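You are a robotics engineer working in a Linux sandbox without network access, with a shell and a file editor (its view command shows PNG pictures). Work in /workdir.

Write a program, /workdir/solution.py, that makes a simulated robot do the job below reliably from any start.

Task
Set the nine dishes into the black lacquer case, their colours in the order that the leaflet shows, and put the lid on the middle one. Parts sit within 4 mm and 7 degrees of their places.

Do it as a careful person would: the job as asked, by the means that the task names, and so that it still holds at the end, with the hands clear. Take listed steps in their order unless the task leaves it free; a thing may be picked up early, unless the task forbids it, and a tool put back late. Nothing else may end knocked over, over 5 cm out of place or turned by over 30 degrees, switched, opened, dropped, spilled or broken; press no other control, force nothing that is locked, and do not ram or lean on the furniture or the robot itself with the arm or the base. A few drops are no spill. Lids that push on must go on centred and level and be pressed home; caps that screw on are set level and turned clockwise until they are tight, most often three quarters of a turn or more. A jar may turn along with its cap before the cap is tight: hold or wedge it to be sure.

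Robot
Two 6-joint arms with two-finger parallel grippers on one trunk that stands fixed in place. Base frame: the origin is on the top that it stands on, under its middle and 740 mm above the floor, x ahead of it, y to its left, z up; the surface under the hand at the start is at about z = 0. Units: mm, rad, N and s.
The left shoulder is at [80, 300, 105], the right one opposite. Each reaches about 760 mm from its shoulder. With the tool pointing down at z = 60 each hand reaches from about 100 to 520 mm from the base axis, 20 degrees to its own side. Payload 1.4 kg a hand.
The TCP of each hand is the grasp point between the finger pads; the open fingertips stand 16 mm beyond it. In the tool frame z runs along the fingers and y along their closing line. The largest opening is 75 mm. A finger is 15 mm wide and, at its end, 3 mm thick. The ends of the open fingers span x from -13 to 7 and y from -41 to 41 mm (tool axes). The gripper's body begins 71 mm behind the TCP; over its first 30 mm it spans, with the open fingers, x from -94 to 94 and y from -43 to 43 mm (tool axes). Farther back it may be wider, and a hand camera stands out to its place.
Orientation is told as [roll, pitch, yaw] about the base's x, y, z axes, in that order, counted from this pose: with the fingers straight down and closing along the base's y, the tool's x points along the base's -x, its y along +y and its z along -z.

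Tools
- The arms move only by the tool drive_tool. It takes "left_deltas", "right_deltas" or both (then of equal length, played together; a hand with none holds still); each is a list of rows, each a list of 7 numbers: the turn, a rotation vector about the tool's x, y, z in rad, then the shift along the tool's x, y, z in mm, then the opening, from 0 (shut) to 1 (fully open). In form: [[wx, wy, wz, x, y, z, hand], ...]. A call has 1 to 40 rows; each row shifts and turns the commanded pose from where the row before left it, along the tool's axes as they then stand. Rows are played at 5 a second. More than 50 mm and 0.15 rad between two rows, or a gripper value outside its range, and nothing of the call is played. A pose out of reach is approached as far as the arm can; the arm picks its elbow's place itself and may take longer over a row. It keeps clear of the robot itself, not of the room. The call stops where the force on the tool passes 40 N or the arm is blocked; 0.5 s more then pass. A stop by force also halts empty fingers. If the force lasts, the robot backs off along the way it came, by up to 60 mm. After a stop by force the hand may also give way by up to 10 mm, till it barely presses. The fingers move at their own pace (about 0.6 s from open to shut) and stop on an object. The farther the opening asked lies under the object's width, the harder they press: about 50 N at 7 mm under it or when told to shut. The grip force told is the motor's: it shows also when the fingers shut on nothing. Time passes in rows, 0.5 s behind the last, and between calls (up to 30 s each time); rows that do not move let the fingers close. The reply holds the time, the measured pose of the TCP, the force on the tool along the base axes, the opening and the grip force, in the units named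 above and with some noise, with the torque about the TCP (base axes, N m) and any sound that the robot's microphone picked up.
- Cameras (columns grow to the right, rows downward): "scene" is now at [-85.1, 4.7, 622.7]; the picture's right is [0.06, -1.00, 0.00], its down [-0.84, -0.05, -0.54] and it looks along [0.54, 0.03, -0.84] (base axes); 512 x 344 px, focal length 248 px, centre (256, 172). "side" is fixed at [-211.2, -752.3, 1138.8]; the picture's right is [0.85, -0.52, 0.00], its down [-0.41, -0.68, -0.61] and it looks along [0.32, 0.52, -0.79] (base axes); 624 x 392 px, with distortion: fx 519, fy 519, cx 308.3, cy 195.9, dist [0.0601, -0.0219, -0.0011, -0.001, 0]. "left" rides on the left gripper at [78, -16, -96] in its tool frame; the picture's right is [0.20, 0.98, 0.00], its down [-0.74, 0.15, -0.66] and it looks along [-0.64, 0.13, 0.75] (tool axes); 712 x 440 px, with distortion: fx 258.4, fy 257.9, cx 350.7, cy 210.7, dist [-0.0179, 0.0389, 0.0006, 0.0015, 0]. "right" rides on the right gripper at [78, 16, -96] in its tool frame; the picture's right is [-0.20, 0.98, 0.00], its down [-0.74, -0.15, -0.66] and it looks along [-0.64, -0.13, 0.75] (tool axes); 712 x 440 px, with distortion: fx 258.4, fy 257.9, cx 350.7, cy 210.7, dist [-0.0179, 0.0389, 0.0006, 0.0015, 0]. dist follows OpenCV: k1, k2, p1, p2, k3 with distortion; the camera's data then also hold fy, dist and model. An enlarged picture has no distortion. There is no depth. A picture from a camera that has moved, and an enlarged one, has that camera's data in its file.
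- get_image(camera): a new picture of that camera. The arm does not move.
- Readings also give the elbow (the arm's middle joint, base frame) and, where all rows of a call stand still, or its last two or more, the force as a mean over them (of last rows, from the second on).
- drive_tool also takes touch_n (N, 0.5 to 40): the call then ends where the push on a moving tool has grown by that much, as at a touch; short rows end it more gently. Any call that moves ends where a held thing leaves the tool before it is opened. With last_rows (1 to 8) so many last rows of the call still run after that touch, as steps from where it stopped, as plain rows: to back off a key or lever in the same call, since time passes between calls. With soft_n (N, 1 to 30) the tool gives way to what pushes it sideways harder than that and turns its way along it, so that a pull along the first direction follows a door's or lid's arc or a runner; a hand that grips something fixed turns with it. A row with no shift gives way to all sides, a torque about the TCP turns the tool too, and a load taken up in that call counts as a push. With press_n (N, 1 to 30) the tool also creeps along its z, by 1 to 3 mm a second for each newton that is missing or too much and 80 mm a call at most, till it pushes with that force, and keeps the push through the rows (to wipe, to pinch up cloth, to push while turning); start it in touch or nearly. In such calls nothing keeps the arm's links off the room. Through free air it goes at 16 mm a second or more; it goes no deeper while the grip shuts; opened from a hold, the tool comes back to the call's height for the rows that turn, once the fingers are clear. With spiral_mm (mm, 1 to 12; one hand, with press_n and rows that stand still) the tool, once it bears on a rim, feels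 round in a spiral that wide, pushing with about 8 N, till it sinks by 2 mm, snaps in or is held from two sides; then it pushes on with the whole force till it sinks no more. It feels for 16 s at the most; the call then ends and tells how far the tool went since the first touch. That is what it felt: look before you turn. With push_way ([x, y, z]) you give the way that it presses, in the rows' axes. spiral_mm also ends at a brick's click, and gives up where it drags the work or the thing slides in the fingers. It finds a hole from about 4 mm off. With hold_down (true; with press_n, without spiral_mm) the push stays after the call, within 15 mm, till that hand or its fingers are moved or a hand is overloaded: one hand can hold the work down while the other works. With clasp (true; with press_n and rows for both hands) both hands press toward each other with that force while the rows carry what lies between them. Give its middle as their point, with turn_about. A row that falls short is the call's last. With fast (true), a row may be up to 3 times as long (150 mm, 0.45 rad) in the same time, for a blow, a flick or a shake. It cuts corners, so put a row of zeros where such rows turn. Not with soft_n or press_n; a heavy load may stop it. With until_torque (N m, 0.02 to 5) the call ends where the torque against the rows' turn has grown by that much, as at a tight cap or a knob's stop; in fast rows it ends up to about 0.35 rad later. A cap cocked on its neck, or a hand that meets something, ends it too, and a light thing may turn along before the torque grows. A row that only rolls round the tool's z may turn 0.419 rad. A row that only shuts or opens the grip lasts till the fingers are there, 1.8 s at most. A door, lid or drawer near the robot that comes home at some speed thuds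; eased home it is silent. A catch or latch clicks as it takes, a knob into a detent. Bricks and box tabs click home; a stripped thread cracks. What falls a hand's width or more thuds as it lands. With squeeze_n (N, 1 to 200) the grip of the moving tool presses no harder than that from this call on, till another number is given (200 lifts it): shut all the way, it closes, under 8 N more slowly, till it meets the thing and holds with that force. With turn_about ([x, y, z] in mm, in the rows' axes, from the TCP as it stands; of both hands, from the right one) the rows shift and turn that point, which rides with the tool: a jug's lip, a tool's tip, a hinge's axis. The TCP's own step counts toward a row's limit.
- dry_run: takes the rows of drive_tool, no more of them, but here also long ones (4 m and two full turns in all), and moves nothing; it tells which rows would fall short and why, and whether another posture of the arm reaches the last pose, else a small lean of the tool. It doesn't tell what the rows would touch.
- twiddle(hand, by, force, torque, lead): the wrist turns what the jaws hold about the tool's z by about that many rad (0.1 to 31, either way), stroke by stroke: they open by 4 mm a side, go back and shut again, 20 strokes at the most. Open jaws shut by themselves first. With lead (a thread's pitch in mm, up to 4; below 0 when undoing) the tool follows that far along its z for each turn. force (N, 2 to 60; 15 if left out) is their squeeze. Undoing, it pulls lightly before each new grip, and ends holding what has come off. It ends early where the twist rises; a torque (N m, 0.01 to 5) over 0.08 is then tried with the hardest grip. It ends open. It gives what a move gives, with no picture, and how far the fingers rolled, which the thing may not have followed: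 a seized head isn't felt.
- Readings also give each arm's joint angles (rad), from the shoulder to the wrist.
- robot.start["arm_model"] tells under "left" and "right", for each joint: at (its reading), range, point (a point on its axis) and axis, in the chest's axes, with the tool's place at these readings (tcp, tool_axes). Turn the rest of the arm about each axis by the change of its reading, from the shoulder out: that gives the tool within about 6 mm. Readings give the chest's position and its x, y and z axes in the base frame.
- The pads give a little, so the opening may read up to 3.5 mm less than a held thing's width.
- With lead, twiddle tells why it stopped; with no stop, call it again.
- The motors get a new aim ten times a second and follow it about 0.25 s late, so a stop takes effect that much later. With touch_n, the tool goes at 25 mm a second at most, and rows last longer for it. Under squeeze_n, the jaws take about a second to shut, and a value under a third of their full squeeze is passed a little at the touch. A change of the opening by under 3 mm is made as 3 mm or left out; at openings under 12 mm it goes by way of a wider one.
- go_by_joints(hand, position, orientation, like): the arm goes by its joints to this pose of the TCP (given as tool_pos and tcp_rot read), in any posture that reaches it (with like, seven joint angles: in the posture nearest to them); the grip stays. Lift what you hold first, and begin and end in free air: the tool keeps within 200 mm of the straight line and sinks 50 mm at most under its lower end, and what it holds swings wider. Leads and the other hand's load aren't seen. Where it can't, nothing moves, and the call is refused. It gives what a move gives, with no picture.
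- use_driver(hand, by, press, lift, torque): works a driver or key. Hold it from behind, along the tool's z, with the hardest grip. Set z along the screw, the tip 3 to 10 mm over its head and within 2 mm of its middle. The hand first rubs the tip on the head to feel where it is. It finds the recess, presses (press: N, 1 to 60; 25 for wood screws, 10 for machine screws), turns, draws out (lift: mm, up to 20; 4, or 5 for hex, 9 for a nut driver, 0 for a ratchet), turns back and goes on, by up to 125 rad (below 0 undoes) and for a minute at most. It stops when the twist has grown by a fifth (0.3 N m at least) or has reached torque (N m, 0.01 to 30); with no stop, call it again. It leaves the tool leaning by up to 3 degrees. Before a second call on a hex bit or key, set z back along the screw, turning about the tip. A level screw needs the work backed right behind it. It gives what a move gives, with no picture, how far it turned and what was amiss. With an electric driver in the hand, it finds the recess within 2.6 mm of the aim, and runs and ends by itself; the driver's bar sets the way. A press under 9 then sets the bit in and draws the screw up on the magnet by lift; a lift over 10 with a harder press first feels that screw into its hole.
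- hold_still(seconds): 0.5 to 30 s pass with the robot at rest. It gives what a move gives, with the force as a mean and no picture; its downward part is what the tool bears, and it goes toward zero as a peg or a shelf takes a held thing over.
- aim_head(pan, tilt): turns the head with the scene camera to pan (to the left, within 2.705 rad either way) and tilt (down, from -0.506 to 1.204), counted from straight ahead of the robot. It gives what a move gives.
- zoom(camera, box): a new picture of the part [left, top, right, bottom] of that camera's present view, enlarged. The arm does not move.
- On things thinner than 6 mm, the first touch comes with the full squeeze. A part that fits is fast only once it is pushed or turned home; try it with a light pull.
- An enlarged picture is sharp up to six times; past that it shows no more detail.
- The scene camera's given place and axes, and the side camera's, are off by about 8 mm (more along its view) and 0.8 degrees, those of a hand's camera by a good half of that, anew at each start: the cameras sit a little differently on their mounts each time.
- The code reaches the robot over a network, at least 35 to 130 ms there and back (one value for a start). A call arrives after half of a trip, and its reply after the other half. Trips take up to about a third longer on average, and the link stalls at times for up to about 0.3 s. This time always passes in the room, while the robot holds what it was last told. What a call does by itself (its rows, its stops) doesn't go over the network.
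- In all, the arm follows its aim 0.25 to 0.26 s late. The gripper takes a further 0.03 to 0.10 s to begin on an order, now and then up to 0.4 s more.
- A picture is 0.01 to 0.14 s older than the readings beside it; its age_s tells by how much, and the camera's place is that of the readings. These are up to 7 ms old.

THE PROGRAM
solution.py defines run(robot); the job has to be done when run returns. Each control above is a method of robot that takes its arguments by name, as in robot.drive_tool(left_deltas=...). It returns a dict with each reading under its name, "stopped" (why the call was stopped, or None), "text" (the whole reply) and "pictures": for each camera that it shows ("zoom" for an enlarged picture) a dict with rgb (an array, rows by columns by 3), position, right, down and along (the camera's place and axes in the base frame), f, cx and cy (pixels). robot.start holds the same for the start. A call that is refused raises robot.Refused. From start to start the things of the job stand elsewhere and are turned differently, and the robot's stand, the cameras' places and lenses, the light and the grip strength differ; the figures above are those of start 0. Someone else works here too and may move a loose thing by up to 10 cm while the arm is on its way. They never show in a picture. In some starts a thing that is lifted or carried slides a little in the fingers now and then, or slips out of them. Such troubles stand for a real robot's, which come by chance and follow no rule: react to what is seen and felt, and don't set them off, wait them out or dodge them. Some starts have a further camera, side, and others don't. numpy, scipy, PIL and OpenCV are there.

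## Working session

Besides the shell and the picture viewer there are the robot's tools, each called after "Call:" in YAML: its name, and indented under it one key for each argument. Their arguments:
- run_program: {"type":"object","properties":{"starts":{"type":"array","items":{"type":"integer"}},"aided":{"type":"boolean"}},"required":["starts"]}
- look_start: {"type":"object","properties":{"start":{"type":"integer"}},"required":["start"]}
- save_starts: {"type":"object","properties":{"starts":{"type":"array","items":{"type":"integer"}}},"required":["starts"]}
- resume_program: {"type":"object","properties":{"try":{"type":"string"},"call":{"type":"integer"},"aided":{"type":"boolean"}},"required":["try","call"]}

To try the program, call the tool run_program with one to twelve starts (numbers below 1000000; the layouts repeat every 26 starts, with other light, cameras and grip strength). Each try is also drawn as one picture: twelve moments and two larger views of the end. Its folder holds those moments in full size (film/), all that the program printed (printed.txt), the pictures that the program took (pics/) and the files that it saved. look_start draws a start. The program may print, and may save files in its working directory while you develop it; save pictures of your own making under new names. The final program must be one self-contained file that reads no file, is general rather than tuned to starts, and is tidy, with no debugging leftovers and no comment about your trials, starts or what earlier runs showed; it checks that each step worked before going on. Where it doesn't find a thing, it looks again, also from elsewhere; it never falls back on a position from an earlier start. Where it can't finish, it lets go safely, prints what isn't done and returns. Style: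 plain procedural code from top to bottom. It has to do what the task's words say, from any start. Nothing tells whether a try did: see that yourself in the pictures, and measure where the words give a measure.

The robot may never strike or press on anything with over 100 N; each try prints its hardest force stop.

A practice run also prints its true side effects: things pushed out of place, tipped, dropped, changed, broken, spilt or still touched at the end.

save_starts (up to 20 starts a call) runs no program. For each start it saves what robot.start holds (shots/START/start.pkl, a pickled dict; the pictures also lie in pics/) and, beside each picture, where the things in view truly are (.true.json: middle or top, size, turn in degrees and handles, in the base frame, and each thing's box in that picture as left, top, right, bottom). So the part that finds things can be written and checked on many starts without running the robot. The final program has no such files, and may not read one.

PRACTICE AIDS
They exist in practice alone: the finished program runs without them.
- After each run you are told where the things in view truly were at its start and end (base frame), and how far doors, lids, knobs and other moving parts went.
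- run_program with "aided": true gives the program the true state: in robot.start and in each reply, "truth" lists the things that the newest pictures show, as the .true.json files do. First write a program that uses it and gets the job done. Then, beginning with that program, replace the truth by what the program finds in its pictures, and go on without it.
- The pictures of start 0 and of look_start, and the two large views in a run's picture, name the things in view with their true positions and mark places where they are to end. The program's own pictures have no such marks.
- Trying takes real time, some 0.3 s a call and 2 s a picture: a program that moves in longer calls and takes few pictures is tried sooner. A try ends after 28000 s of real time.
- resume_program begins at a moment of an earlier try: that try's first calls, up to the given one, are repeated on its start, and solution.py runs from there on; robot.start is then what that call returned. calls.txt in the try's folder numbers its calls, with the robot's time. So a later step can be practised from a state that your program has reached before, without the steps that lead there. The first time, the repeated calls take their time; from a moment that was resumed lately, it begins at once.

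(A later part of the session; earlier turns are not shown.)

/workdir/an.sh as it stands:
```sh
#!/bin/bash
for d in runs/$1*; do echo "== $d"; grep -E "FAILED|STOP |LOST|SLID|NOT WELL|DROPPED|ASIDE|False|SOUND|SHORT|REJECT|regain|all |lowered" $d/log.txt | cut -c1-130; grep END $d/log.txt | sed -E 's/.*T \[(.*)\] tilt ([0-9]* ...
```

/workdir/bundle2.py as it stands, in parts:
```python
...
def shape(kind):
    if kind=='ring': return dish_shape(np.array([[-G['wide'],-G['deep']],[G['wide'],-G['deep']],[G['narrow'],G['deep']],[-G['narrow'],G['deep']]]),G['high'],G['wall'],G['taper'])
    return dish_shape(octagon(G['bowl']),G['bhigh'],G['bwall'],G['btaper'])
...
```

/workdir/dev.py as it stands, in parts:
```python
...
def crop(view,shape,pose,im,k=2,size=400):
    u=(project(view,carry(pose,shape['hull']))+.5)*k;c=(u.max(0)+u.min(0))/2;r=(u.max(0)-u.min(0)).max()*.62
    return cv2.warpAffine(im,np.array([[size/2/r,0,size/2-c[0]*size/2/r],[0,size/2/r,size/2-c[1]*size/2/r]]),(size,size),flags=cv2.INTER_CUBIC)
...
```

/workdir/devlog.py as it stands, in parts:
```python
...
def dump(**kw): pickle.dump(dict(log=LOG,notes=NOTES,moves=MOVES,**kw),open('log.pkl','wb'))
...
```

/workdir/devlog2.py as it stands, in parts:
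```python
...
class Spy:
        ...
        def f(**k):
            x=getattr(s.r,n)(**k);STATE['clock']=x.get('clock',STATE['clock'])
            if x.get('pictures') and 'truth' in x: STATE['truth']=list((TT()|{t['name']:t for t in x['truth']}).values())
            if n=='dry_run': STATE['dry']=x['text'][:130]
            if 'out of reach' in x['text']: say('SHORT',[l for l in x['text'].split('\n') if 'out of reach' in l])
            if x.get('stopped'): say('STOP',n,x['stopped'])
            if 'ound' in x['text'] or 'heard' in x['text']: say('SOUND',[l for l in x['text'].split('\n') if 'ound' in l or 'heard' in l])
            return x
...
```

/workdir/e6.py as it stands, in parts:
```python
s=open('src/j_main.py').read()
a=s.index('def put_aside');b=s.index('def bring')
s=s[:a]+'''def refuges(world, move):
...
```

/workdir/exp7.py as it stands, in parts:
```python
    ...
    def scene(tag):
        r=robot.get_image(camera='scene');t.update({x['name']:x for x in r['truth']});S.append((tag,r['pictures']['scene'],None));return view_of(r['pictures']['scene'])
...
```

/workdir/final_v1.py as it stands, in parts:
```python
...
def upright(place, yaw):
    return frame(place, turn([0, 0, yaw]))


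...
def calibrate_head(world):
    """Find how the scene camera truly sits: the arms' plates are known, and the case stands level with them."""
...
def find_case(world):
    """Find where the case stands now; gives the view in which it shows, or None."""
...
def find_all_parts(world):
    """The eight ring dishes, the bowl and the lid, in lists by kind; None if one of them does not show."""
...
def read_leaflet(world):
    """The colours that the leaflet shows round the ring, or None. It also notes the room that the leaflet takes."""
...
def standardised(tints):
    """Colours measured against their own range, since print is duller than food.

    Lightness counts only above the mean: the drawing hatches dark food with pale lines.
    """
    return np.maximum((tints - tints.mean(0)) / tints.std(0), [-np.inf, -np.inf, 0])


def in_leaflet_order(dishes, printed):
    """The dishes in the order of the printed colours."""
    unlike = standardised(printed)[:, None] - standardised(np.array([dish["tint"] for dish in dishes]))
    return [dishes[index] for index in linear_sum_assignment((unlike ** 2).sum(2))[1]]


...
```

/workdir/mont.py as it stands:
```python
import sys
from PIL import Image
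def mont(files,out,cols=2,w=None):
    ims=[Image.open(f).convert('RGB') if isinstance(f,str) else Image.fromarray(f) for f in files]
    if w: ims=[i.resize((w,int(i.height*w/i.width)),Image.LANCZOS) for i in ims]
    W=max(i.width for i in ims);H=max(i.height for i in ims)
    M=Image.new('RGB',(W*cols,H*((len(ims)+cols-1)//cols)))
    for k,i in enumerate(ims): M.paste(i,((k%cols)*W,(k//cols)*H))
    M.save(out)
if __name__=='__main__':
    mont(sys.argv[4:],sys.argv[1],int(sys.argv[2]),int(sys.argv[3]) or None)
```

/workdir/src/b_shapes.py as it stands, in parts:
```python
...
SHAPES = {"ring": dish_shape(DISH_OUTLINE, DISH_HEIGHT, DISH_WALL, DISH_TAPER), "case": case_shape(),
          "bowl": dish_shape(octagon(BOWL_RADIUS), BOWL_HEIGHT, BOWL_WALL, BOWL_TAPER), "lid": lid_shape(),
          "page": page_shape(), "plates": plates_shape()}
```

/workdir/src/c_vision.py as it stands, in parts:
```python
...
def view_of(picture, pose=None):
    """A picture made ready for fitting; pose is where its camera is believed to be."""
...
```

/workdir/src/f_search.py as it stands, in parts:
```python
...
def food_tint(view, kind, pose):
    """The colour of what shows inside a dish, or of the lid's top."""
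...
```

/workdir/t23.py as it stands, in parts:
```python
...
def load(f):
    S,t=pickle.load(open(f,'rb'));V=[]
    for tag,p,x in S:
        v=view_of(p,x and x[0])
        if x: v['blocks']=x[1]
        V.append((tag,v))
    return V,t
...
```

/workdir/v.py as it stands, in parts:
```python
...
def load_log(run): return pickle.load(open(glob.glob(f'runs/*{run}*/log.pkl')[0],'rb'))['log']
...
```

```bash
cd /workdir && cp final_v1.py solution.py; ./an.sh 021 | cut -c1-230; for r in runs/021*; do echo $r; grep -E "left wheat|left inlaid" $r/log.txt | cut -c1-140; done; cat t39.py; python3 t39.py 021 | cut -c1-200
```

```text
== runs/021_start169
22 L68 all [0.93, 0.93, 0.93, 0.93, 0.93, 0.93, 0.93, 0.92, 0.95, 0.95]
72 L96  lowered True [226.79, -192.14, 4.0] [222.13, -188.64, 41.32]
107 L117   tint False 0.61
107 L117  take FAILED 75.0
283 L232  lowered True [233.66, 440.68, 4.0] [236.21, 435.42, 39.48]
(0.3,0.5,0.0|0|0) (1.2,0.5,0.0|0|0) (2.0,1.8,0.0|0|0) (1.5,-0.9,0.0|0|0) (0.5,-0.5,0.0|0|1) (0.6,-0.3,0.0|0|1) (-1.9,1.0,0.0|0|1) (-0.5,1.6,0.0|0|1) (-2.0,-0.4,0.0|0|1) (-2.7,-1.6,0.0|0|1) 
== runs/021_start175
22 L68 all [0.93, 0.93, 0.93, 0.93, 0.93, 0.93, 0.93, 0.92, 0.95, 0.95]
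195 L186  lowered True [304.76, 435.6, 4.0] [300.14, 439.6, 38.51]
389 L310  lowered True [378.8, -334.29, 4.0] [379.25, -330.15, 38.02]
579 L440  lowered True [319.6, -450.76, 4.0] [320.85, -445.59, 37.07]
(-1.4,0.9,0.0|0|0) (0.4,1.1,0.0|0|-1) (1.6,0.0,0.0|0|-1) (-0.9,-0.3,0.0|0|0) (-0.4,-0.1,0.0|0|0) (-0.3,0.4,0.0|0|1) (0.6,-0.0,0.0|0|0) (-1.7,0.4,0.0|0|0) (-1.0,-0.0,0.0|0|-0) (0.0,-1.0,0.0|0|0) 
== runs/021_start178
22 L68 all [0.94, 0.93, 0.93, 0.93, 0.93, 0.93, 0.92, 0.92, 0.95, 0.95]
205 L194  lowered True [265.0, 225.0, 4.0] [267.86, 229.73, 39.72]
420 L330  lowered True [369.7, -347.52, 4.0] [370.07, -352.67, 39.71]
554 L413  lowered True [331.35, 321.86, 4.0] [328.79, 325.74, 40.35]
583 L439   tint False 0.7
583 L439  take FAILED 74.7
605 L465   tint False 0.72
605 L465  take FAILED 74.7
627 L491   tint False 0.69
627 L491  take FAILED 74.7
672 L523  lowered True [290.0, 225.0, 4.0] [288.15, 233.13, 39.05]
739 L555  lowered True [290.0, 350.0, 4.0] [290.25, 346.17, 38.82]
(-0.6,-0.0,0.0|0|0) (0.9,-0.3,0.0|0|-1) (0.4,-0.1,0.0|0|-0) (-1.2,0.5,0.0|0|0) (-0.6,-0.0,0.0|0|-1) (-1.8,1.2,0.0|0|-0) (-0.5,2.0,0.0|0|0) (-1.9,-0.2,0.0|0|0) (0.0,1.0,0.0|0|-1) (1.0,-0.0,0.0|0|-1) 
== runs/021_start183
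22 L68 all [0.93, 0.93, 0.93, 0.93, 0.93, 0.92, 0.91, 0.86, 0.94, 0.95]
22 L88   dry REJECT right [175.55, -261.66, 40.57] 34.25 right hand would fall short: row 11 (row 11: the arm would meet the robot
266 L245 STOP drive_tool stopped in row 18 (right hand): the held thing left the tool; the commanded pose is now the measured one
266 L245   swing FAILED
266 L245  left beef dish FAILED T [-287.4, -124.0, 66.0] tilt 0 yaw 5
266 L245  PUT ASIDE
277 L245   regain right False
370 L362  lowered True [320.0, -398.4, 4.0] [319.73, -391.88, 39.98]
584 L529   NOT WELL [2.85, 0.23, 0.65, 0.74, -2.56, 0.46] 2.6
633 L559 STOP drive_tool stopped in row 11 (left hand): the held thing left the tool; the commanded pose is now the measured one
633 L559   glide FAILED
633 L561   held LOST 4.4 0.27 0.32
633 L561  take FAILED 4.4
633 L561  PUT ASIDE
649 L561   regain left False
762 L668   NOT WELL [3.47, -0.27, 0.9, -0.36, -3.36, -0.06] 2.6
(-1.0,1.8,0.0|0|0) (0.9,0.3,0.0|0|0) (0.1,0.8,0.0|0|0) (1.0,-1.1,0.0|0|0) (-0.8,-0.2,0.0|0|0) (-1.9,0.1,0.0|0|0) (0.2,-0.2,0.0|0|0) (-1.3,0.9,0.0|0|1) (-0.9,-1.1,0.0|0|0) (-0.9,-2.1,0.0|0|0) 
runs/021_start169
752 L559  left wheat wrap dish [1.8, 1.3, -0.5, 0.3, 0.5, -0.3] T [-2.2, 0.6, 0.0] tilt 0 yaw 1
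805 L582  left inlaid lid [0.8, 1.4, -0.7, 0.6, 0.1, 0.0] T [-2.7, -1.6, 0.0] tilt 0 yaw 1
runs/021_start175
781 L593  left wheat wrap dish [-1.7, 0.5, 0.5, -0.7, 0.4, 0.1] T [-1.0, -0.0, 0.0] tilt 0 yaw -0
836 L617  left inlaid lid [0.9, -0.4, -1.4, 0.2, 0.3, 0.2] T [0.0, -1.0, 0.0] tilt 0 yaw 0
runs/021_start178
1023 L775  left wheat wrap dish [0.5, -0.7, -0.6, -0.0, 0.1, -0.2] T [0.0, 1.0, 0.0] tilt 0 yaw -1
1081 L801  left inlaid lid [-0.3, -0.1, -0.3, 0.5, 0.6, 0.1] T [1.0, -0.0, 0.0] tilt 0 yaw -1
runs/021_start183
885 L763  left wheat wrap dish [0.8, 2.3, -0.4, -0.4, 0.3, -0.0] T [-0.9, -1.1, 0.0] tilt 0 yaw 0
942 L787  left inlaid lid [0.1, 0.6, -0.9, -0.3, 0.3, -0.1] T [-0.9, -2.1, 0.0] tilt 0 yaw 0
import glob,re,sys,numpy as np
rows=[]
for f in sorted(sum([glob.glob(f'runs/{p}*/log.txt') for p in sys.argv[1:]],[])):
    ats=[];mv=None;tk=None
    for l in open(f):
        m=re.search(r"move \('(\w+)', (\d)",l)
        if m: mv=(m.group(1),int(m.group(2)));ats=[]
        m=re.search(r"take True \S+ \[(.*)\]",l)
        if m: tk=eval(m.group(1))[:3]
        m=re.search(r"  at \[(.*?)\].* T \[(.*?)\]",l)
        if m: ats.append((np.array(eval(m.group(1)))[:3],np.array(eval(m.group(2)))))
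        m=re.search(r" left (.*?) (FAILED|\[.*?\]) T \[(.*?)\]",l)
        if m and ats and 'wrap' not in m.group(1) and 'lid' not in m.group(1):
            k=next((i for i,a in enumerate(ats) if a[1][2]<4.5),len(ats)-1)
            rows.append((mv[1],f[5:17],m.group(1)[:8],mv[0][0],len(ats),'last move',(ats[k][1]-ats[k-1][1]).round(1).tolist(),'bias',np.mean([a[0]-a[1] for a in ats],0).round(1).tolist(),'grip',tk,'end',m.group(3)))
for r in sorted(rows,key=lambda r:r[0]): print(*r)
1 021_start183 carrot d r 6 last move [1.1, -0.9, -16.0] bias [0.9, -0.9, 0.6] grip (-0.37, -0.11, -0.16) end -2.0, 1.7, 0.0
1 021_start183 egg yolk l 8 last move [-2.1, 0.9, -19.0] bias [-0.6, -0.7, -0.2] grip (-0.35, 0.16, 0.32) end 0.1, 0.8, 0.0
2 021_start169 cucumber l 5 last move [-0.5, -0.8, -8.0] bias [-1.7, -0.1, 0.1] grip (-1.27, 0.07, 0.87) end 1.2, 0.5, 0.0
2 021_start169 beef dis r 6 last move [-0.8, 0.5, -8.0] bias [-1.1, 0.7, 0.7] grip (-0.24, 0.1, 0.62) end 1.5, -0.9, 0.0
2 021_start169 egg whit r 6 last move [-1.0, -0.2, -5.0] bias [-0.9, 1.0, 0.1] grip (-0.33, 0.03, 0.86) end 0.5, -0.5, 0.0
2 021_start175 cucumber l 6 last move [0.8, -0.6, -6.0] bias [0.0, 0.1, -0.1] grip (-1.52, 0.08, 1.53) end 0.4, 1.1, 0.0
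2 021_start175 egg yolk l 6 last move [1.0, 1.0, -11.0] bias [-0.8, 0.3, 0.3] grip (0.26, 0.04, 1.74) end 1.6, 0.0, 0.0
2 021_start175 beef dis r 5 last move [-1.4, 1.4, -12.0] bias [-0.7, 0.2, -1.0] grip (0.83, 0.06, 2.39) end -0.9, -0.3, 0.0
2 021_start178 beef dis r 9 last move [-1.4, 0.0, -7.0] bias [0.1, 0.7, -0.2] grip (0.28, -0.07, 0.81) end -0.5, -0.3, 0.0
2 021_start183 egg whit r 5 last move [-1.0, 0.9, -8.0] bias [-1.4, 0.5, 0.4] grip (-0.31, 0.22, 0.54) end 0.2, -0.2, 0.0
2 021_start183 radish d l 7 last move [0.0, 0.0, -17.0] bias [1.3, -0.7, -0.6] grip (0.39, -0.08, -1.15) end 0.1, 1.0, 0.0
3 021_start169 pepper d l 5 last move [0.0, 0.0, -8.0] bias [-0.3, 0.6, -1.1] grip (-0.74, -0.11, 2.37) end 0.6, -0.3, 0.0
3 021_start169 radish d l 5 last move [-0.3, 1.4, -5.0] bias [-0.9, -1.1, 0.4] grip (-0.65, -0.04, 1.69) end -0.5, 1.6, 0.0
3 021_start175 carrot d r 5 last move [-0.1, 1.0, -6.0] bias [0.5, -0.4, 0.0] grip (-0.62, -0.01, 3.04) end -1.4, 0.9, 0.0
3 021_start175 pepper d l 5 last move [0.0, 0.0, -6.0] bias [0.2, 0.4, 0.1] grip (-1.48, -0.06, -0.55) end -0.3, 0.4, 0.0
3 021_start178 carrot d r 7 last move [0.0, 0.0, -6.0] bias [0.7, -0.7, 0.3] grip (0.27, -0.01, 1.08) end -0.5, 1.0, 0.0
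3 021_start178 radish d l 8 last move [-2.8, 0.1, -7.0] bias [0.6, 0.2, 0.3] grip (-0.35, -0.23, 0.99) end -1.9, -0.2, 0.0
3 021_start183 pepper d l 5 last move [-0.1, 1.4, -8.0] bias [-0.7, 0.6, 0.6] grip (0.19, -0.05, 0.86) end 0.2, -0.4, 0.0
3 021_start183 radish d r 6 last move [-0.8, 0.7, -6.0] bias [0.0, -0.1, 0.2] grip (-0.39, 0.2, -1.87) end -1.3, 0.9, 0.0
4 021_start169 egg yolk l 5 last move [-0.2, 1.0, -6.0] bias [-1.8, 0.1, 1.1] grip (-0.17, 0.07, 1.44) end 2.0, 1.8, 0.0
4 021_start175 egg whit r 6 last move [0.0, 0.0, -5.0] bias [-0.1, 0.6, 0.4] grip (0.66, -0.08, 0.21) end -0.4, -0.1, 0.0
4 021_start178 cucumber l 7 last move [0.7, -2.1, -7.0] bias [-0.5, -0.8, -0.0] grip (2.44, -0.01, 2.78) end 1.7, 0.4, 0.0
4 021_start183 cucumber l 7 last move [0.7, -0.7, -6.0] bias [0.1, -0.9, -0.7] grip (0.52, 0.02, -0.7) end 0.1, 1.0, 0.0
4 021_start183 beef dis r 6 last move [0.0, 0.0, -6.0] bias [-1.2, -0.5, 0.4] grip (-0.52, -0.04, -0.41) end 1.7, -0.3, 0.0
5 021_start175 radish d l 6 last move [0.0, 0.0, -5.0] bias [0.6, -0.4, 0.1] grip (1.39, -0.09, -0.46) end -1.7, 0.4, 0.0
5 021_start178 pepper d l 7 last move [-1.3, 1.5, -7.0] bias [0.7, -0.4, 0.4] grip (0.26, -0.24, 0.15) end -1.8, 1.2, 0.0
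5 021_start183 mushroom r 13 last move [-1.0, -0.1, -8.0] bias [1.1, 0.8, 1.6] grip (1.64, -0.05, 1.86) end -0.8, -0.2, 0.0
5 021_start183 mushroom l 6 last move [0.0, 0.0, -7.0] bias [0.1, -0.2, 0.9] grip (0.75, -0.05, -0.59) end 0.2, -0.2, 0.0
6 021_start169 carrot d l 5 last move [1.0, 0.3, -7.0] bias [-0.0, -0.4, 0.2] grip (1.84, -0.05, 1.14) end 0.3, 0.5, 0.0
6 021_start178 egg yolk l 6 last move [1.0, -0.1, -13.0] bias [-0.5, -0.1, 0.7] grip (-0.28, -0.03, 0.77) end 1.4, -0.1, 0.0
6 021_start178 egg whit r 6 last move [0.0, -1.0, -6.0] bias [0.7, 0.5, 0.7] grip (0.07, 0.04, -0.08) end -0.6, -0.0, 0.0
7 021_start169 mushroom r 5 last move [0.0, 0.0, -7.0] bias [0.3, -0.2, -0.3] grip (0.34, 0.11, 0.32) end -1.9, 1.0, 0.0
7 021_start175 mushroom r 10 last move [0.0, 0.0, -14.0] bias [0.6, 0.0, 0.8] grip (0.8, 0.04, 1.0) end 0.6, -0.0, 0.0
7 021_start178 mushroom r 8 last move [-1.1, -1.0, -15.0] bias [0.5, -0.1, 0.8] grip (-0.27, 0.06, 2.1) end -0.5, 2.0, 0.0
```

```bash
cd /workdir && python3 - <<'E'
import glob,json
for r,lo,hi in (('020_start183',370,400),('020_start160',420,432),('020_start163',24,40),('020_start181',172,190)):
    fs=sorted(glob.glob(f'runs/{r}/pics/*.png'));print(r,len(fs),[f.split('/')[-1][:-4] for f in fs][-3:])
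print(open(sorted(glob.glob('runs/020_start183/pics/*left.json'))[5]).read()[:600])
E
awk '{print $4}' runs/020_start183/calls.txt | sort | uniq -c
```

```text
020_start183 227 ['612_right', '616_right', '619_zoom']
020_start160 183 ['510_right', '514_right', '518_zoom']
020_start163 194 ['553_right', '557_right', '561_zoom']
020_start181 193 ['522_right', '527_right', '531_zoom']
{"position": [193.9, 269.7, 110.9], "right": [0.9384, 0.3259, -0.1154], "down": [0.2729, -0.4939, 0.8255], "along": [0.212, -0.8061, -0.5524], "f": 258.4, "cx": 350.7, "cy": 210.7, "fy": 257.9, "dist": [-0.0179, 0.0389, 0.0006, 0.0015, 0], "model": "radial", "age_s": 0.031}
      1 aim_head
    306 drive_tool
     37 dry_run
    181 get_image
      2 go_by_joints
     42 zoom
```

```bash
cd /workdir && grep -n -B4 -A2 "tint False" runs/021_start178/log.txt runs/021_start169/log.txt | cut -c1-150; sed -n '/^6[0-9][0-9] L49[1-9]/,/^79[0-9]/p' runs/021_start178/log.txt | grep -v " at " | cut -c1-130; cat v.py; grep -h "tint" runs/01[6-9]*/log.txt runs/021*/log.txt | awk '{print $4, int($5*10)/10}' | sort | uniq -c
```

```text
runs/021_start178/log.txt-97-554 L413  lowered True [331.35, 321.86, 4.0] [328.79, 325.74, 40.35]
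runs/021_start178/log.txt-98-571 L414 case True [370.41, 8.76, 0.0] -88.29 0.99
runs/021_start178/log.txt-99-571 L438 find pepper dish True [330.44, 322.33, 7.0] [1.0, 1.0, -1.0]
runs/021_start178/log.txt-100-571 L438  move ('left', 3, 0.2)
runs/021_start178/log.txt:101:583 L439   tint False 0.7
runs/021_start178/log.txt-102-583 L439  take FAILED 74.7
runs/021_start178/log.txt-103-593 L440 case True [370.42, 8.75, 0.0] -88.28 0.99
runs/021_start178/log.txt-104-593 L464 find pepper dish True [330.45, 322.31, 7.0] [1.0, 1.0, -1.0]
runs/021_start178/log.txt-105-593 L464  move ('left', 5, 0.16)
runs/021_start178/log.txt:106:605 L465   tint False 0.72
runs/021_start178/log.txt-107-605 L465  take FAILED 74.7
runs/021_start178/log.txt-108-615 L466 case True [370.42, 8.75, 0.0] -88.29 0.99
runs/021_start178/log.txt-109-615 L490 find pepper dish True [330.46, 322.31, 7.0] [1.0, 1.0, -1.0]
runs/021_start178/log.txt-110-615 L490  move ('left', 3, 0.1)
runs/021_start178/log.txt:111:627 L491   tint False 0.69
runs/021_start178/log.txt-112-627 L491  take FAILED 74.7
runs/021_start178/log.txt-113-637 L492 case True [370.42, 8.75, 0.0] -88.29 0.99
--
runs/021_start169/log.txt-14-72 L96  lowered True [226.79, -192.14, 4.0] [222.13, -188.64, 41.32]
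runs/021_start169/log.txt-15-92 L97 case True [331.93, 7.85, 0.0] -101.88 0.98
runs/021_start169/log.txt-16-92 L116 find carrot dish True [229.93, -189.87, 7.0] [1.0, -1.0, -1.0]
runs/021_start169/log.txt-17-92 L116  move ('right', 3, 0.3)
runs/021_start169/log.txt:18:107 L117   tint False 0.61
runs/021_start169/log.txt-19-107 L117  take FAILED 75.0
runs/021_start169/log.txt-20-120 L118 case True [331.93, 7.85, -0.0] -101.88 0.98
627 L491   tint False 0.69
627 L491  take FAILED 74.7
637 L492 case True [370.42, 8.75, 0.0] -88.29 0.99
637 L516 find pepper dish True [330.45, 322.32, 7.0] [1.0, 1.0, -1.0]
637 L516  move ('left', 5, 0.06)
637 L516  spots 176
637 L516  move ('left', 2, 0.3)
637 L516  move ('left', 11, 0.05)
650 L517   tint True 0.12
659 L521  take True 56.4 [0.82, -0.15, 0.31, 0.4, 0.01, -0.28]
672 L523  lowered True [290.0, 225.0, 4.0] [288.15, 233.13, 39.05]
691 L524 case True [370.41, 8.74, 0.0] -88.29 0.99
691 L548 find pepper dish True [287.51, 226.49, 7.0] [2.0, 0.0, -1.0]
691 L548  move ('left', 11, 0.06)
691 L548  spots 176
691 L548  move ('left', 2, 0.3)
691 L548  move ('left', 5, 0.09)
706 L549   tint True 0.22
715 L553  take True 56.4 [-1.0, -0.13, 0.88, 0.34, -0.01, -0.2]
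739 L555  lowered True [290.0, 350.0, 4.0] [290.25, 346.17, 38.82]
755 L556 case True [370.42, 8.76, 0.0] -88.28 0.99
755 L580 find pepper dish True [290.54, 348.04, 7.0] [2.0, 1.0, -1.0]
755 L580  move ('left', 5, 0.1)
768 L581   tint True 0.22
777 L585  take True 56.4 [0.26, -0.24, 0.15, -0.15, 1.44, -0.89]
from dev import *
def load_log(run): return pickle.load(open(glob.glob(f'runs/*{run}*/log.pkl')[0],'rb'))['log']
def overlay(l,size=640,k=5):
    sh=SHAPES[l['shape']] if isinstance(l['shape'],str) else l['shape']
    v=view_of(l['pic'],l['pose']);v['blocks']=l['blocks']
    return crop(v,sh,l['r'][0],drawfit(v,sh,l['r'][0],None,k),k,size)
if __name__=='__main__':
    L=load_log(sys.argv[1]);ims=[]
    for a in sys.argv[2:]:
        l=L[int(a.rstrip('w'))]
        if a.endswith('w'):
            sh=SHAPES[l['shape']] if isinstance(l['shape'],str) else l['shape'];v=view_of(l['pic'],l['pose']);v['blocks']=l['blocks'];im=drawfit(v,sh,l['r'][0],None,1.2)
        else: im=overlay(l)
        cv2.putText(im,f"{a} {l['r'][1]:.2f}",(5,25),0,.9,(255,255,255),2);ims.append(im)
    mont(ims,'m1.png',2 if sys.argv[2].endswith('w') else 3)
      2 False 0.6
      2 False 0.7
    158 True 0
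    125 True 0.1
     28 True 0.2
      8 True 0.3
      6 True 0.4
      1 True 0.5
      1 True 0.6
```

```bash
cd /workdir && python3 - <<'E'
from v import *
ims=[]
for run,idx in (('021_start178',[438,464,516,580]),('021_start169',[116])):
    L=load_log(run)
    for i in idx:
        l=L[i];v=view_of(l['pic'],l['pose']);v['blocks']=l['blocks']
        im=crop(v,SHAPES['ring'],l['r'][0],cv2.resize(l['pic']['rgb'],None,fx=5,fy=5,interpolation=cv2.INTER_CUBIC),5,420)
        t=food_tint(v,'ring',l['r'][0]);print(run,i,l['r'][1],t)
        cv2.putText(im,f"{run[-3:]} {i}",(5,25),0,.9,(255,255,255),2);ims.append(im)
mont(ims,'m1.png',3)
E
```

```text
021_start178 438 0.8608574285525172 [0.84268284 0.18055786 2.2122118 ]
021_start178 464 0.8528424740785693 [0.8183427  0.17159905 2.1985676 ]
021_start178 516 0.8774855028471867 [1.4376068  0.30545875 1.9974711 ]
021_start178 580 0.9027898835874849 [1.3142495  0.28788942 1.9953259 ]
021_start169 116 0.8320911851694708 [0.5538144  0.32741335 2.3394682 ]
```

View /workdir/m1.png

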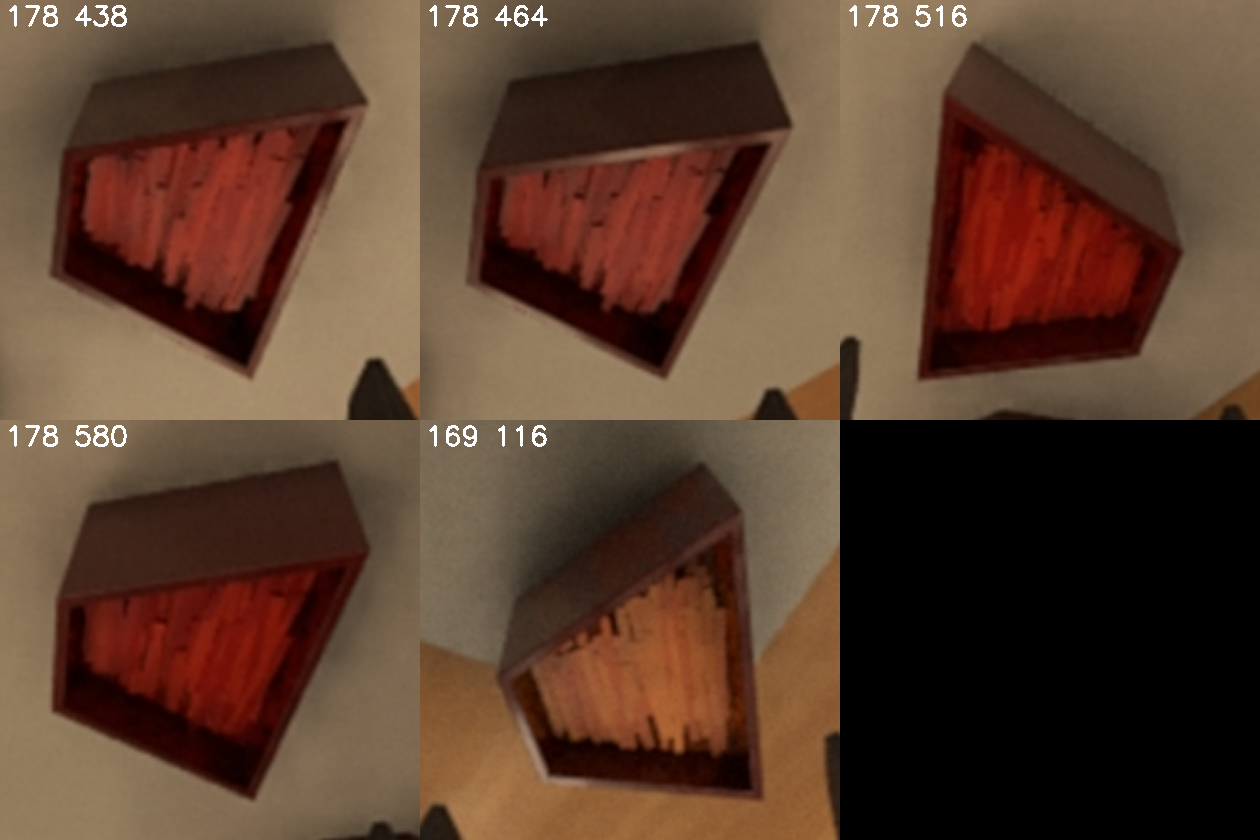

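```bash
cd /workdir && cat > t50.py <<'E'
import sys,glob,json,itertools,numpy as np
from PIL import Image
from multiprocessing import Pool
import cv2; cv2.setNumThreads(1)
import final_v1 as S
def pic(f):
    d=json.load(open(f[:-4]+'.json'));d['rgb']=np.array(Image.open(f).convert('RGB'));return d
class Rob:
    def __init__(s,r):
        s.z=iter(sorted(glob.glob(r+'/pics/*zoom.png')));s.s=iter(sorted(glob.glob(r+'/pics/*scene.png'))[1:])
    def aim_head(s,**k): pass
    def get_image(s,camera): return {'pictures':{'scene':pic(next(s.s))}}
    def zoom(s,**k): return {'pictures':{'zoom':pic(next(s.z))}}
P=np.array(list(itertools.permutations(range(8))))
def one(r):
    try:
        w={'robot':Rob(r),'arms':[],'parts':[],'mount':np.eye(4),'case':S.upright([310,0,0],-np.pi/2)}
        S.aim_head(w,0,.92);S.calibrate_head(w);pr=S.read_leaflet(w);S.find_case(w);f=S.find_all_parts(w)
        d=S.in_leaflet_order(f['ring'],pr);t=np.array([x['tint'] for x in d])
        C=((S.standardised(pr)[:,None]-S.standardised(t))**2).sum(2);c=C[np.arange(8),P].sum(1);o=np.argsort(c)
        return r,c[o[0]],c[o[1]],P[o[1]],pr,t
    except Exception as e: return r,repr(e)
if __name__=='__main__':
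    rs=sorted(sum([glob.glob(f'runs/{p}_*') for p in sys.argv[1:]],[]))
    out=Pool(4).map(one,rs)
    import pickle;pickle.dump(out,open('ORD.pkl','wb'))
    for o in out: print(o[0][5:],*(o[1:2] if len(o)==2 else (round(o[1],2),'gap',round(o[2]-o[1],2),o[3])))
E
nproc; time python3 t50.py 016 017 018 019 020
```

```text
2
016_start109 1.13 gap 1.47 [0 1 2 6 4 5 3 7]
016_start112 TypeError("'NoneType' object is not subscriptable")
016_start119 TypeError("'NoneType' object is not subscriptable")
016_start120 1.72 gap 1.54 [0 1 2 6 4 5 3 7]
016_start124 1.32 gap 1.56 [0 1 2 6 4 5 3 7]
016_start125 1.54 gap 1.39 [0 1 2 6 4 5 3 7]
017_start125 StopIteration()
018_start124 1.58 gap 1.68 [0 1 2 6 4 5 3 7]
018_start131 1.15 gap 1.48 [0 1 2 6 4 5 3 7]
018_start137 1.29 gap 1.43 [0 1 2 6 4 5 3 7]
018_start146 1.63 gap 1.52 [0 1 2 6 4 5 3 7]
018_start148 1.45 gap 1.67 [0 1 2 6 4 5 3 7]
018_start151 1.24 gap 1.61 [0 1 2 6 4 5 3 7]
019_start132 2.11 gap 1.46 [0 1 2 6 4 5 3 7]
019_start135 1.84 gap 1.44 [0 1 2 6 4 5 3 7]
019_start143 1.45 gap 1.38 [0 1 2 6 4 5 3 7]
019_start144 1.74 gap 1.28 [0 1 2 6 4 5 3 7]
019_start146 1.66 gap 1.55 [0 1 2 6 4 5 3 7]
019_start147 1.29 gap 1.48 [0 1 2 6 4 5 3 7]
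019_start152 2.02 gap 1.49 [0 1 2 6 4 5 3 7]
019_start153 1.5 gap 1.4 [0 1 2 6 4 5 3 7]
020_start160 1.31 gap 1.4 [0 1 2 6 4 5 3 7]
020_start163 1.46 gap 1.41 [0 1 2 6 4 5 3 7]
020_start166 1.69 gap 1.41 [0 1 2 6 4 5 3 7]
020_start169 1.73 gap 1.45 [0 1 2 6 4 5 3 7]
020_start172 2.0 gap 1.44 [0 1 2 6 4 5 3 7]
020_start175 1.2 gap 1.25 [0 1 2 6 4 5 3 7]
020_start178 1.43 gap 1.45 [0 1 2 6 4 5 3 7]
020_start181 1.44 gap 1.48 [0 1 2 6 4 5 3 7]
020_start183 1.32 gap 1.58 [0 1 2 6 4 5 3 7]
020_start187 1.46 gap 1.34 [0 1 2 6 4 5 3 7]
real	3m12.774s
user	6m14.640s
sys	0m6.413s
```

```bash
cd /workdir && python3 - <<'E'
import glob,re,numpy as np
for what in ('inlaid lid','wheat wrap'):
  print(what)
  for f in sorted(glob.glob('runs/01[89]*/log.txt')+glob.glob('runs/021*/log.txt')):
    ats=[]
    for l in open(f):
        if ' move (' in l: ats=[]
        m=re.search(r"  at \[(.*?)\]",l)
        if m: ats.append(eval(m.group(1))[:3])
        m=re.search(r" left "+what+r".*? (\[.*?\]) T",l)
        if m: print(f[5:17],len(ats),' '.join(f'({a[0]},{a[1]},{a[2]:.0f})' for a in ats[-4:]),'->',eval(m.group(1))[:2])
E
```

```text
inlaid lid
018_start124 5 (-0.1,1.6,12) (-0.6,2.6,10) (-0.1,0.5,13) (0.3,-0.2,-1) -> [0.2, -0.1]
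018_start131 4 (1.8,1.1,26) (2.0,1.8,14) (1.0,-0.3,13) (1.1,-0.6,0) -> [1.0, -0.8]
018_start137 4 (1.8,-2.7,21) (-0.5,0.7,9) (-0.6,-0.3,8) (0.3,1.1,-0) -> [0.2, 0.8]
018_start148 4 (0.7,0.6,20) (-1.1,2.3,6) (0.2,-0.7,14) (0.4,-0.8,-0) -> [0.1, -0.7]
018_start151 7 (2.1,-0.4,14) (-1.7,-0.2,14) (0.4,-0.2,15) (0.8,0.1,0) -> [0.7, -0.2]
019_start132 3 (-0.6,-1.5,27) (-0.3,0.3,11) (0.6,1.2,-1) -> [0.3, 0.9]
019_start135 4 (0.2,0.6,26) (-0.9,0.7,11) (-0.7,-0.4,13) (-0.1,-0.4,-1) -> [-0.3, -0.6]
019_start143 4 (-0.9,0.3,25) (-0.8,2.2,12) (-0.6,0.8,12) (0.3,-0.0,-0) -> [0.8, -0.3]
019_start144 4 (0.5,1.0,28) (-1.7,1.5,10) (-0.6,0.9,9) (0.5,-0.1,0) -> [0.8, -0.3]
019_start146 4 (-1.5,1.2,25) (-2.0,1.0,8) (-0.7,0.6,11) (-0.1,-0.3,1) -> [-0.9, -0.5]
019_start147 4 (-0.9,1.0,25) (-0.5,1.7,10) (0.1,0.2,13) (0.2,-0.5,-0) -> [-0.2, -0.9]
019_start152 8 (2.8,-0.6,14) (-3.8,0.5,10) (-0.4,0.6,10) (-0.3,0.2,-0) -> [-0.6, 0.1]
019_start153 6 (-0.9,1.7,10) (-1.9,1.2,11) (-0.6,1.0,12) (0.0,0.7,-0) -> [0.3, 0.6]
021_start169 3 (1.0,-2.1,26) (-0.2,0.7,10) (0.8,1.3,-0) -> [0.8, 1.4]
021_start175 3 (1.2,-1.1,24) (-1.0,0.0,10) (0.7,-0.3,-0) -> [0.9, -0.4]
021_start178 4 (-0.6,1.8,26) (-1.7,2.7,11) (-0.5,0.4,15) (0.4,-0.2,-1) -> [-0.3, -0.1]
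021_start183 3 (-0.6,0.6,25) (-1.0,0.2,12) (0.3,0.4,-1) -> [0.1, 0.6]
wheat wrap
018_start124 9 (0.1,1.5,18) (0.2,1.8,8) (0.8,1.3,7) (-0.2,0.4,-0) -> [1.0, 1.2]
018_start131 10 (1.5,3.5,5) (-6.0,-2.5,12) (0.6,-1.3,7) (-0.3,-1.7,1) -> [0.5, -1.3]
018_start137 8 (-0.1,1.3,46) (-0.2,1.3,27) (-0.5,-0.4,6) (0.1,-0.9,0) -> [0.1, -0.6]
018_start148 5 (-1.9,1.1,44) (-1.4,1.0,22) (0.7,0.4,6) (-0.1,0.7,0) -> [0.5, 0.3]
018_start151 5 (0.0,1.0,43) (-0.0,1.7,22) (0.5,1.0,6) (-0.4,1.4,-0) -> [-0.5, 1.3]
019_start132 13 (-1.6,-0.5,9) (2.3,-0.5,-1) (0.9,1.0,6) (0.2,-0.0,-0) -> [0.0, 0.0]
019_start135 5 (0.3,1.2,45) (-0.2,1.2,21) (-0.8,0.2,4) (-0.2,-0.9,0) -> [-0.5, -0.2]
019_start143 6 (-0.1,1.9,41) (-0.9,1.8,20) (-0.5,1.0,7) (0.3,0.8,-1) -> [0.8, 1.6]
019_start144 12 (-2.8,1.1,2) (3.3,-0.2,10) (-0.5,1.3,6) (-1.6,0.4,0) -> [-1.3, 0.0]
019_start146 8 (-2.4,0.1,8) (-1.6,0.6,5) (-0.9,0.6,6) (-0.6,-0.1,0) -> [-0.3, 0.0]
019_start147 13 (-0.5,0.7,5) (-0.7,2.1,0) (0.8,-0.5,5) (1.4,-0.0,-0) -> [1.9, -0.0]
019_start152 8 (-0.1,0.3,23) (-0.3,1.7,5) (1.3,-0.0,6) (-0.1,-0.1,0) -> [0.1, -0.2]
019_start153 6 (0.3,2.4,43) (-0.2,1.6,25) (0.5,-0.8,4) (1.0,-0.5,-1) -> [1.1, -0.2]
021_start169 7 (-1.0,0.7,46) (-1.1,1.5,22) (-0.1,-0.1,7) (0.6,0.2,-1) -> [1.8, 1.3]
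021_start175 6 (-0.0,1.7,22) (1.1,1.6,6) (-0.3,0.1,5) (-0.2,0.6,-0) -> [-1.7, 0.5]
021_start178 10 (-1.7,-0.6,-0) (-2.5,2.5,3) (-0.6,1.3,8) (0.1,-0.3,0) -> [0.5, -0.7]
021_start183 6 (2.1,0.4,42) (2.3,0.2,22) (-1.3,0.4,8) (0.3,1.6,-1) -> [0.8, 2.3]
```

```bash
cd /workdir && grep -B9 -A8 "NOT WELL" runs/021_start183/log.txt | cut -c1-135
```

```text
564 L506    at [-2.2, -0.7, 3.4, -0.1, -1.9, -0.2] 2.5 q 0.88 0.77 T [-3.7, -1.4, 2.0] tilt 2 yaw 1
565 L509    at [-1.2, -0.6, 3.6, -0.9, 1.1, -0.6] 1.9 q 0.86 0.73 T [-2.7, -1.4, 0.0] tilt 1 yaw 0
567 L512    at [-0.6, -0.7, 5.8, 0.1, -1.1, 0.2] 1.1 q 0.88 0.76 T [-1.8, -1.3, 5.0] tilt 1 yaw 1
568 L515    at [-0.3, 0.1, 3.6, -0.1, 1.6, -0.2] 0.5 q 0.86 0.7 T [-1.8, -0.3, 0.0] tilt 0 yaw 1
572 L518    at [0.0, -0.4, 43.0, 0.1, -0.6, 0.4] 0.8 q 0.94 0.74 T [-0.8, -1.2, 41.0] tilt 1 yaw 1
575 L521    at [-0.7, 0.4, 18.7, -0.1, -0.7, -0.0] 0.9 q 0.91 0.7 T [-1.8, -0.3, 18.0] tilt 1 yaw 1
577 L524    at [0.4, -0.8, 8.0, -0.4, 0.0, -0.3] 1.0 q 0.89 0.79 T [-0.8, -1.2, 7.0] tilt 0 yaw 0
578 L527    at [1.7, -0.7, 0.9, 0.4, -1.4, 0.3] 2.0 q 0.86 0.64 T [-0.8, -1.2, 0.0] tilt 0 yaw 1
584 L529  left mushroom dish [2.8, 0.2, 0.6, 0.7, -2.6, 0.5] T [-0.8, -0.2, 0.0] tilt 0 yaw 1
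584 L529   NOT WELL [2.85, 0.23, 0.65, 0.74, -2.56, 0.46] 2.6
606 L530 case True [304.05, -41.71, 0.0] -93.52 0.96
606 L555 find mushroom dish True [308.7, 32.68, 7.0] [1.0, -0.0, 1.0]
606 L555  move ('left', 3, 0.3)
622 L556   tint True 0.05
633 L559 STOP drive_tool stopped in row 11 (left hand): the held thing left the tool; the commanded pose is now the measured one
633 L559 STOPPED left [306.58, 32.91, 103.12]
633 L559   glide FAILED
633 L561   held LOST 4.4 0.27 0.32
--
729 L645  take True 56.6 [0.39, -0.08, -1.15, 0.97, 0.69, -0.0]
744 L648    at [1.0, 0.6, 66.3, 0.1, 2.9, 0.4] 1.5 q 0.96 0.65 T [-0.6, 1.7, 68.0] tilt 4 yaw 0
746 L651    at [1.2, -1.4, 47.2, 0.1, 0.5, -0.6] 2.1 q 0.95 0.65 T [-1.2, -0.5, 49.0] tilt 1 yaw -1
749 L654    at [-0.7, -0.9, 20.4, -0.3, 0.0, 0.2] 1.3 q 0.89 0.59 T [-1.9, 0.1, 21.0] tilt 1 yaw 0
752 L657    at [-0.9, -0.7, 3.7, -0.4, 0.0, 0.2] 1.3 q 0.86 0.58 T [-1.9, 0.1, 4.0] tilt 1 yaw 0
753 L660    at [-0.8, 0.1, 2.4, -0.1, -0.2, 0.3] 1.0 q 0.87 0.61 T [-1.9, 0.1, 3.0] tilt 1 yaw 0
754 L663    at [-0.2, 0.8, 5.7, -0.1, 0.3, 0.0] 0.8 q 0.86 0.57 T [-0.6, 1.7, 6.0] tilt 1 yaw 0
756 L666    at [2.3, -0.2, 0.9, -0.1, -1.7, 0.4] 2.6 q 0.88 0.59 T [0.9, 0.3, 0.0] tilt 1 yaw 0
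762 L668  left radish dish [3.5, -0.3, 0.9, -0.4, -3.4, -0.1] T [0.1, 1.0, 0.0] tilt 0 yaw 0
762 L668   NOT WELL [3.47, -0.27, 0.9, -0.36, -3.36, -0.06] 2.6
777 L669 case True [304.09, -41.63, 0.0] -93.83 0.97
777 L695 find radish dish True [254.33, 13.19, 6.9] [0.0, -1.0, 1.0]
777 L695  move ('right', 3, 0.3)
794 L696   tint True 0.07
808 L704  take True 56.6 [-0.39, 0.2, -1.87, 0.06, -0.0, -0.06]
809 L707    at [-1.3, 2.7, 60.1, 1.1, -0.5, -0.7] 3.6 q 0.97 0.75 T [-1.4, 2.3, 60.0] tilt 1 yaw 0
811 L710    at [-1.0, 0.1, 46.0, 0.3, -0.3, -0.1] 1.0 q 0.96 0.74 T [-0.5, 0.2, 46.0] tilt 0 yaw 1
814 L713    at [1.2, -2.0, 15.8, 0.2, -0.4, 0.5] 2.8 q 0.94 0.65 T [1.8, -1.7, 16.0] tilt 0 yaw 1
```

```bash
cd /workdir && python3 - <<'E'
import glob,re,numpy as np
R=[]
for f in sorted(glob.glob('runs/01[689]*/log.txt')+glob.glob('runs/021*/log.txt')):
    for l in open(f):
        m=re.search(r" left (.*?) (\[.*?\]) T (\[.*?\]) tilt (\d+)",l)
        if m and 'wrap' not in m.group(1) and 'lid' not in m.group(1): R.append(eval(m.group(2))+eval(m.group(3))+[int(m.group(4))])
R=np.array(R);print(len(R),'tilted',R[R[:,9]>0])
for h in (0,18,36):
    e=R[:,:2]+h*np.c_[R[:,4],-R[:,3]]/57
    d=e-R[:,6:8];n=np.linalg.norm(e,axis=1)
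    print(h,'rms err',d.std(0).round(2),'max',np.abs(d).max(0).round(1),'n>2.6',(n>2.6).sum(),'true of those',np.linalg.norm(R[n>2.6,6:8],axis=1).round(1))
t=np.linalg.norm(R[:,6:8],axis=1);print(R[t>2.5])
E
```

```text
190 tilted [[-2.6  1.   0.9  1.4  1.3 -0.6 -2.7  0.8  2.   3. ]]
0 rms err [1.27 0.61] max [3.8 1.7] n>2.6 6 true of those [1.6 2.8 3.  1.5 0.8 1. ]
18 rms err [1.21 0.63] max [3.1 1.7] n>2.6 3 true of those [3.  1.4 1.5]
36 rms err [1.19 0.69] max [3.3 1.7] n>2.6 3 true of those [1.1 1.4 1.5]
[[ 2.   1.3 -0.3 -0.1 -0.2  0.1  2.3  1.1  0.   0. ]
 [-1.4 -0.4  1.2 -0.7  3.7 -0.9  2.4 -1.   0.   0. ]
 [-2.6  1.   0.9  1.4  1.3 -0.6 -2.7  0.8  2.   3. ]
 [-0.4  1.5  0.7  0.4 -0.2 -0.3 -0.5  2.7  0.   0. ]
 [ 1.6  0.  -0.1 -0.1  0.1  0.1  2.9  0.5  0.   0. ]
 [-0.8  0.6  0.2  0.1  0.2 -0.1 -2.5  0.5  0.   0. ]
 [ 0.7  2.1  0.6  0.3 -0.2 -0.2  1.4  3.3  0.   0. ]
 [-3.5 -0.6  1.2 -0.6  1.9 -0.9 -3.   0.   0.   0. ]
 [-0.1 -0.3  1.4  0.5 -0.5 -0.2  2.5 -0.1  0.   0. ]
 [ 0.8  0.5  0.5 -0.1 -0.4 -0.2  2.8 -0.6  0.   0. ]
 [ 1.5  0.3 -0.4 -0.4  0.  -0.1  3.2  0.7  0.   0. ]
 [-1.   1.4  0.1 -0.4  0.4  0.3 -2.5  2.   0.   0. ]
 [-0.9  1.6  1.8  0.4 -0.2  0.2  2.   1.8  0.   0. ]
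 [-1.2  0.9  1.   0.7  0.4 -0.  -2.   1.7  0.   0. ]]
```

```bash
cd /workdir && cat > pv.py <<'E'
import glob,sys,cv2,numpy as np
from PIL import Image
from mont import mont
def pics_of(run):
    calls=[l.split() for l in open(f'runs/{run}/calls.txt')]
    pc=[(int(c[0]),float(c[1])) for c in calls if c[3] in('get_image','zoom')]
    fs=[f for f in sorted(glob.glob(f'runs/{run}/pics/*.png'),key=lambda f:int(f.split('/')[-1].split('_')[0])) if '/000_' not in f]
    assert len(fs)==len(pc),(len(fs),len(pc))
    return {c:(t,f) for (c,t),f in zip(pc,fs)}
def show(items,cols=4,w=400):
    ims=[]
    for run,c in items:
        t,f=pics_of(run)[c];im=np.array(Image.open(f).convert('RGB'));im=cv2.resize(im,(w,int(w*im.shape[0]/im.shape[1])),interpolation=cv2.INTER_AREA)
        cv2.putText(im,f'{run[9:]} c{c} {t:.0f}s',(4,18),0,.55,(255,255,255),2);ims.append(im)
    mont(ims,'m1.png',cols)
E
sed -n 345,393p runs/020_start183/calls.txt | awk '{printf "%s:%s:%s ",$1,$2,substr($4,1,2)}'; python3 - <<'E'
from pv import *
P=pics_of('020_start183');cs=[c for c in P if 355<=c<=396];print(cs)
show([('020_start183',c) for c in cs[-16:]])
E
```

```text
345:662.2:dr 346:662.3:ge 347:663.4:dr 348:663.4:ge 349:665.7:dr 350:668.5:dr 351:668.5:ge 352:677.2:dr 353:683.6:dr 354:683.7:ge 355:686.3:dr 356:686.4:ge 357:687.9:dr 358:687.9:ge 359:690.8:dr 360:690.9:ge 361:692.2:dr 362:692.3:ge 363:694.1:dr 364:694.2:ge 365:695.6:dr 366:695.7:ge 367:697.1:dr 368:697.2:ge 369:698.6:dr 370:698.7:ge 371:700.1:dr 372:700.1:ge 373:701.8:dr 374:701.9:ge 375:703.2:dr 376:703.3:ge 377:704.8:dr 378:704.9:ge 379:706.2:dr 380:706.3:ge 381:707.7:dr 382:707.8:ge 383:709.2:dr 384:709.3:ge 385:710.6:dr 386:710.7:ge 387:712.1:dr 388:712.2:ge 389:713.6:dr 390:713.7:ge 391:715.4:dr 392:715.4:ge 393:716.6:dr [356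, 358, 360, 362, 364, 366, 368, 370, 372, 374, 376, 378, 380, 382, 384, 386, 388, 390, 392, 396]
```

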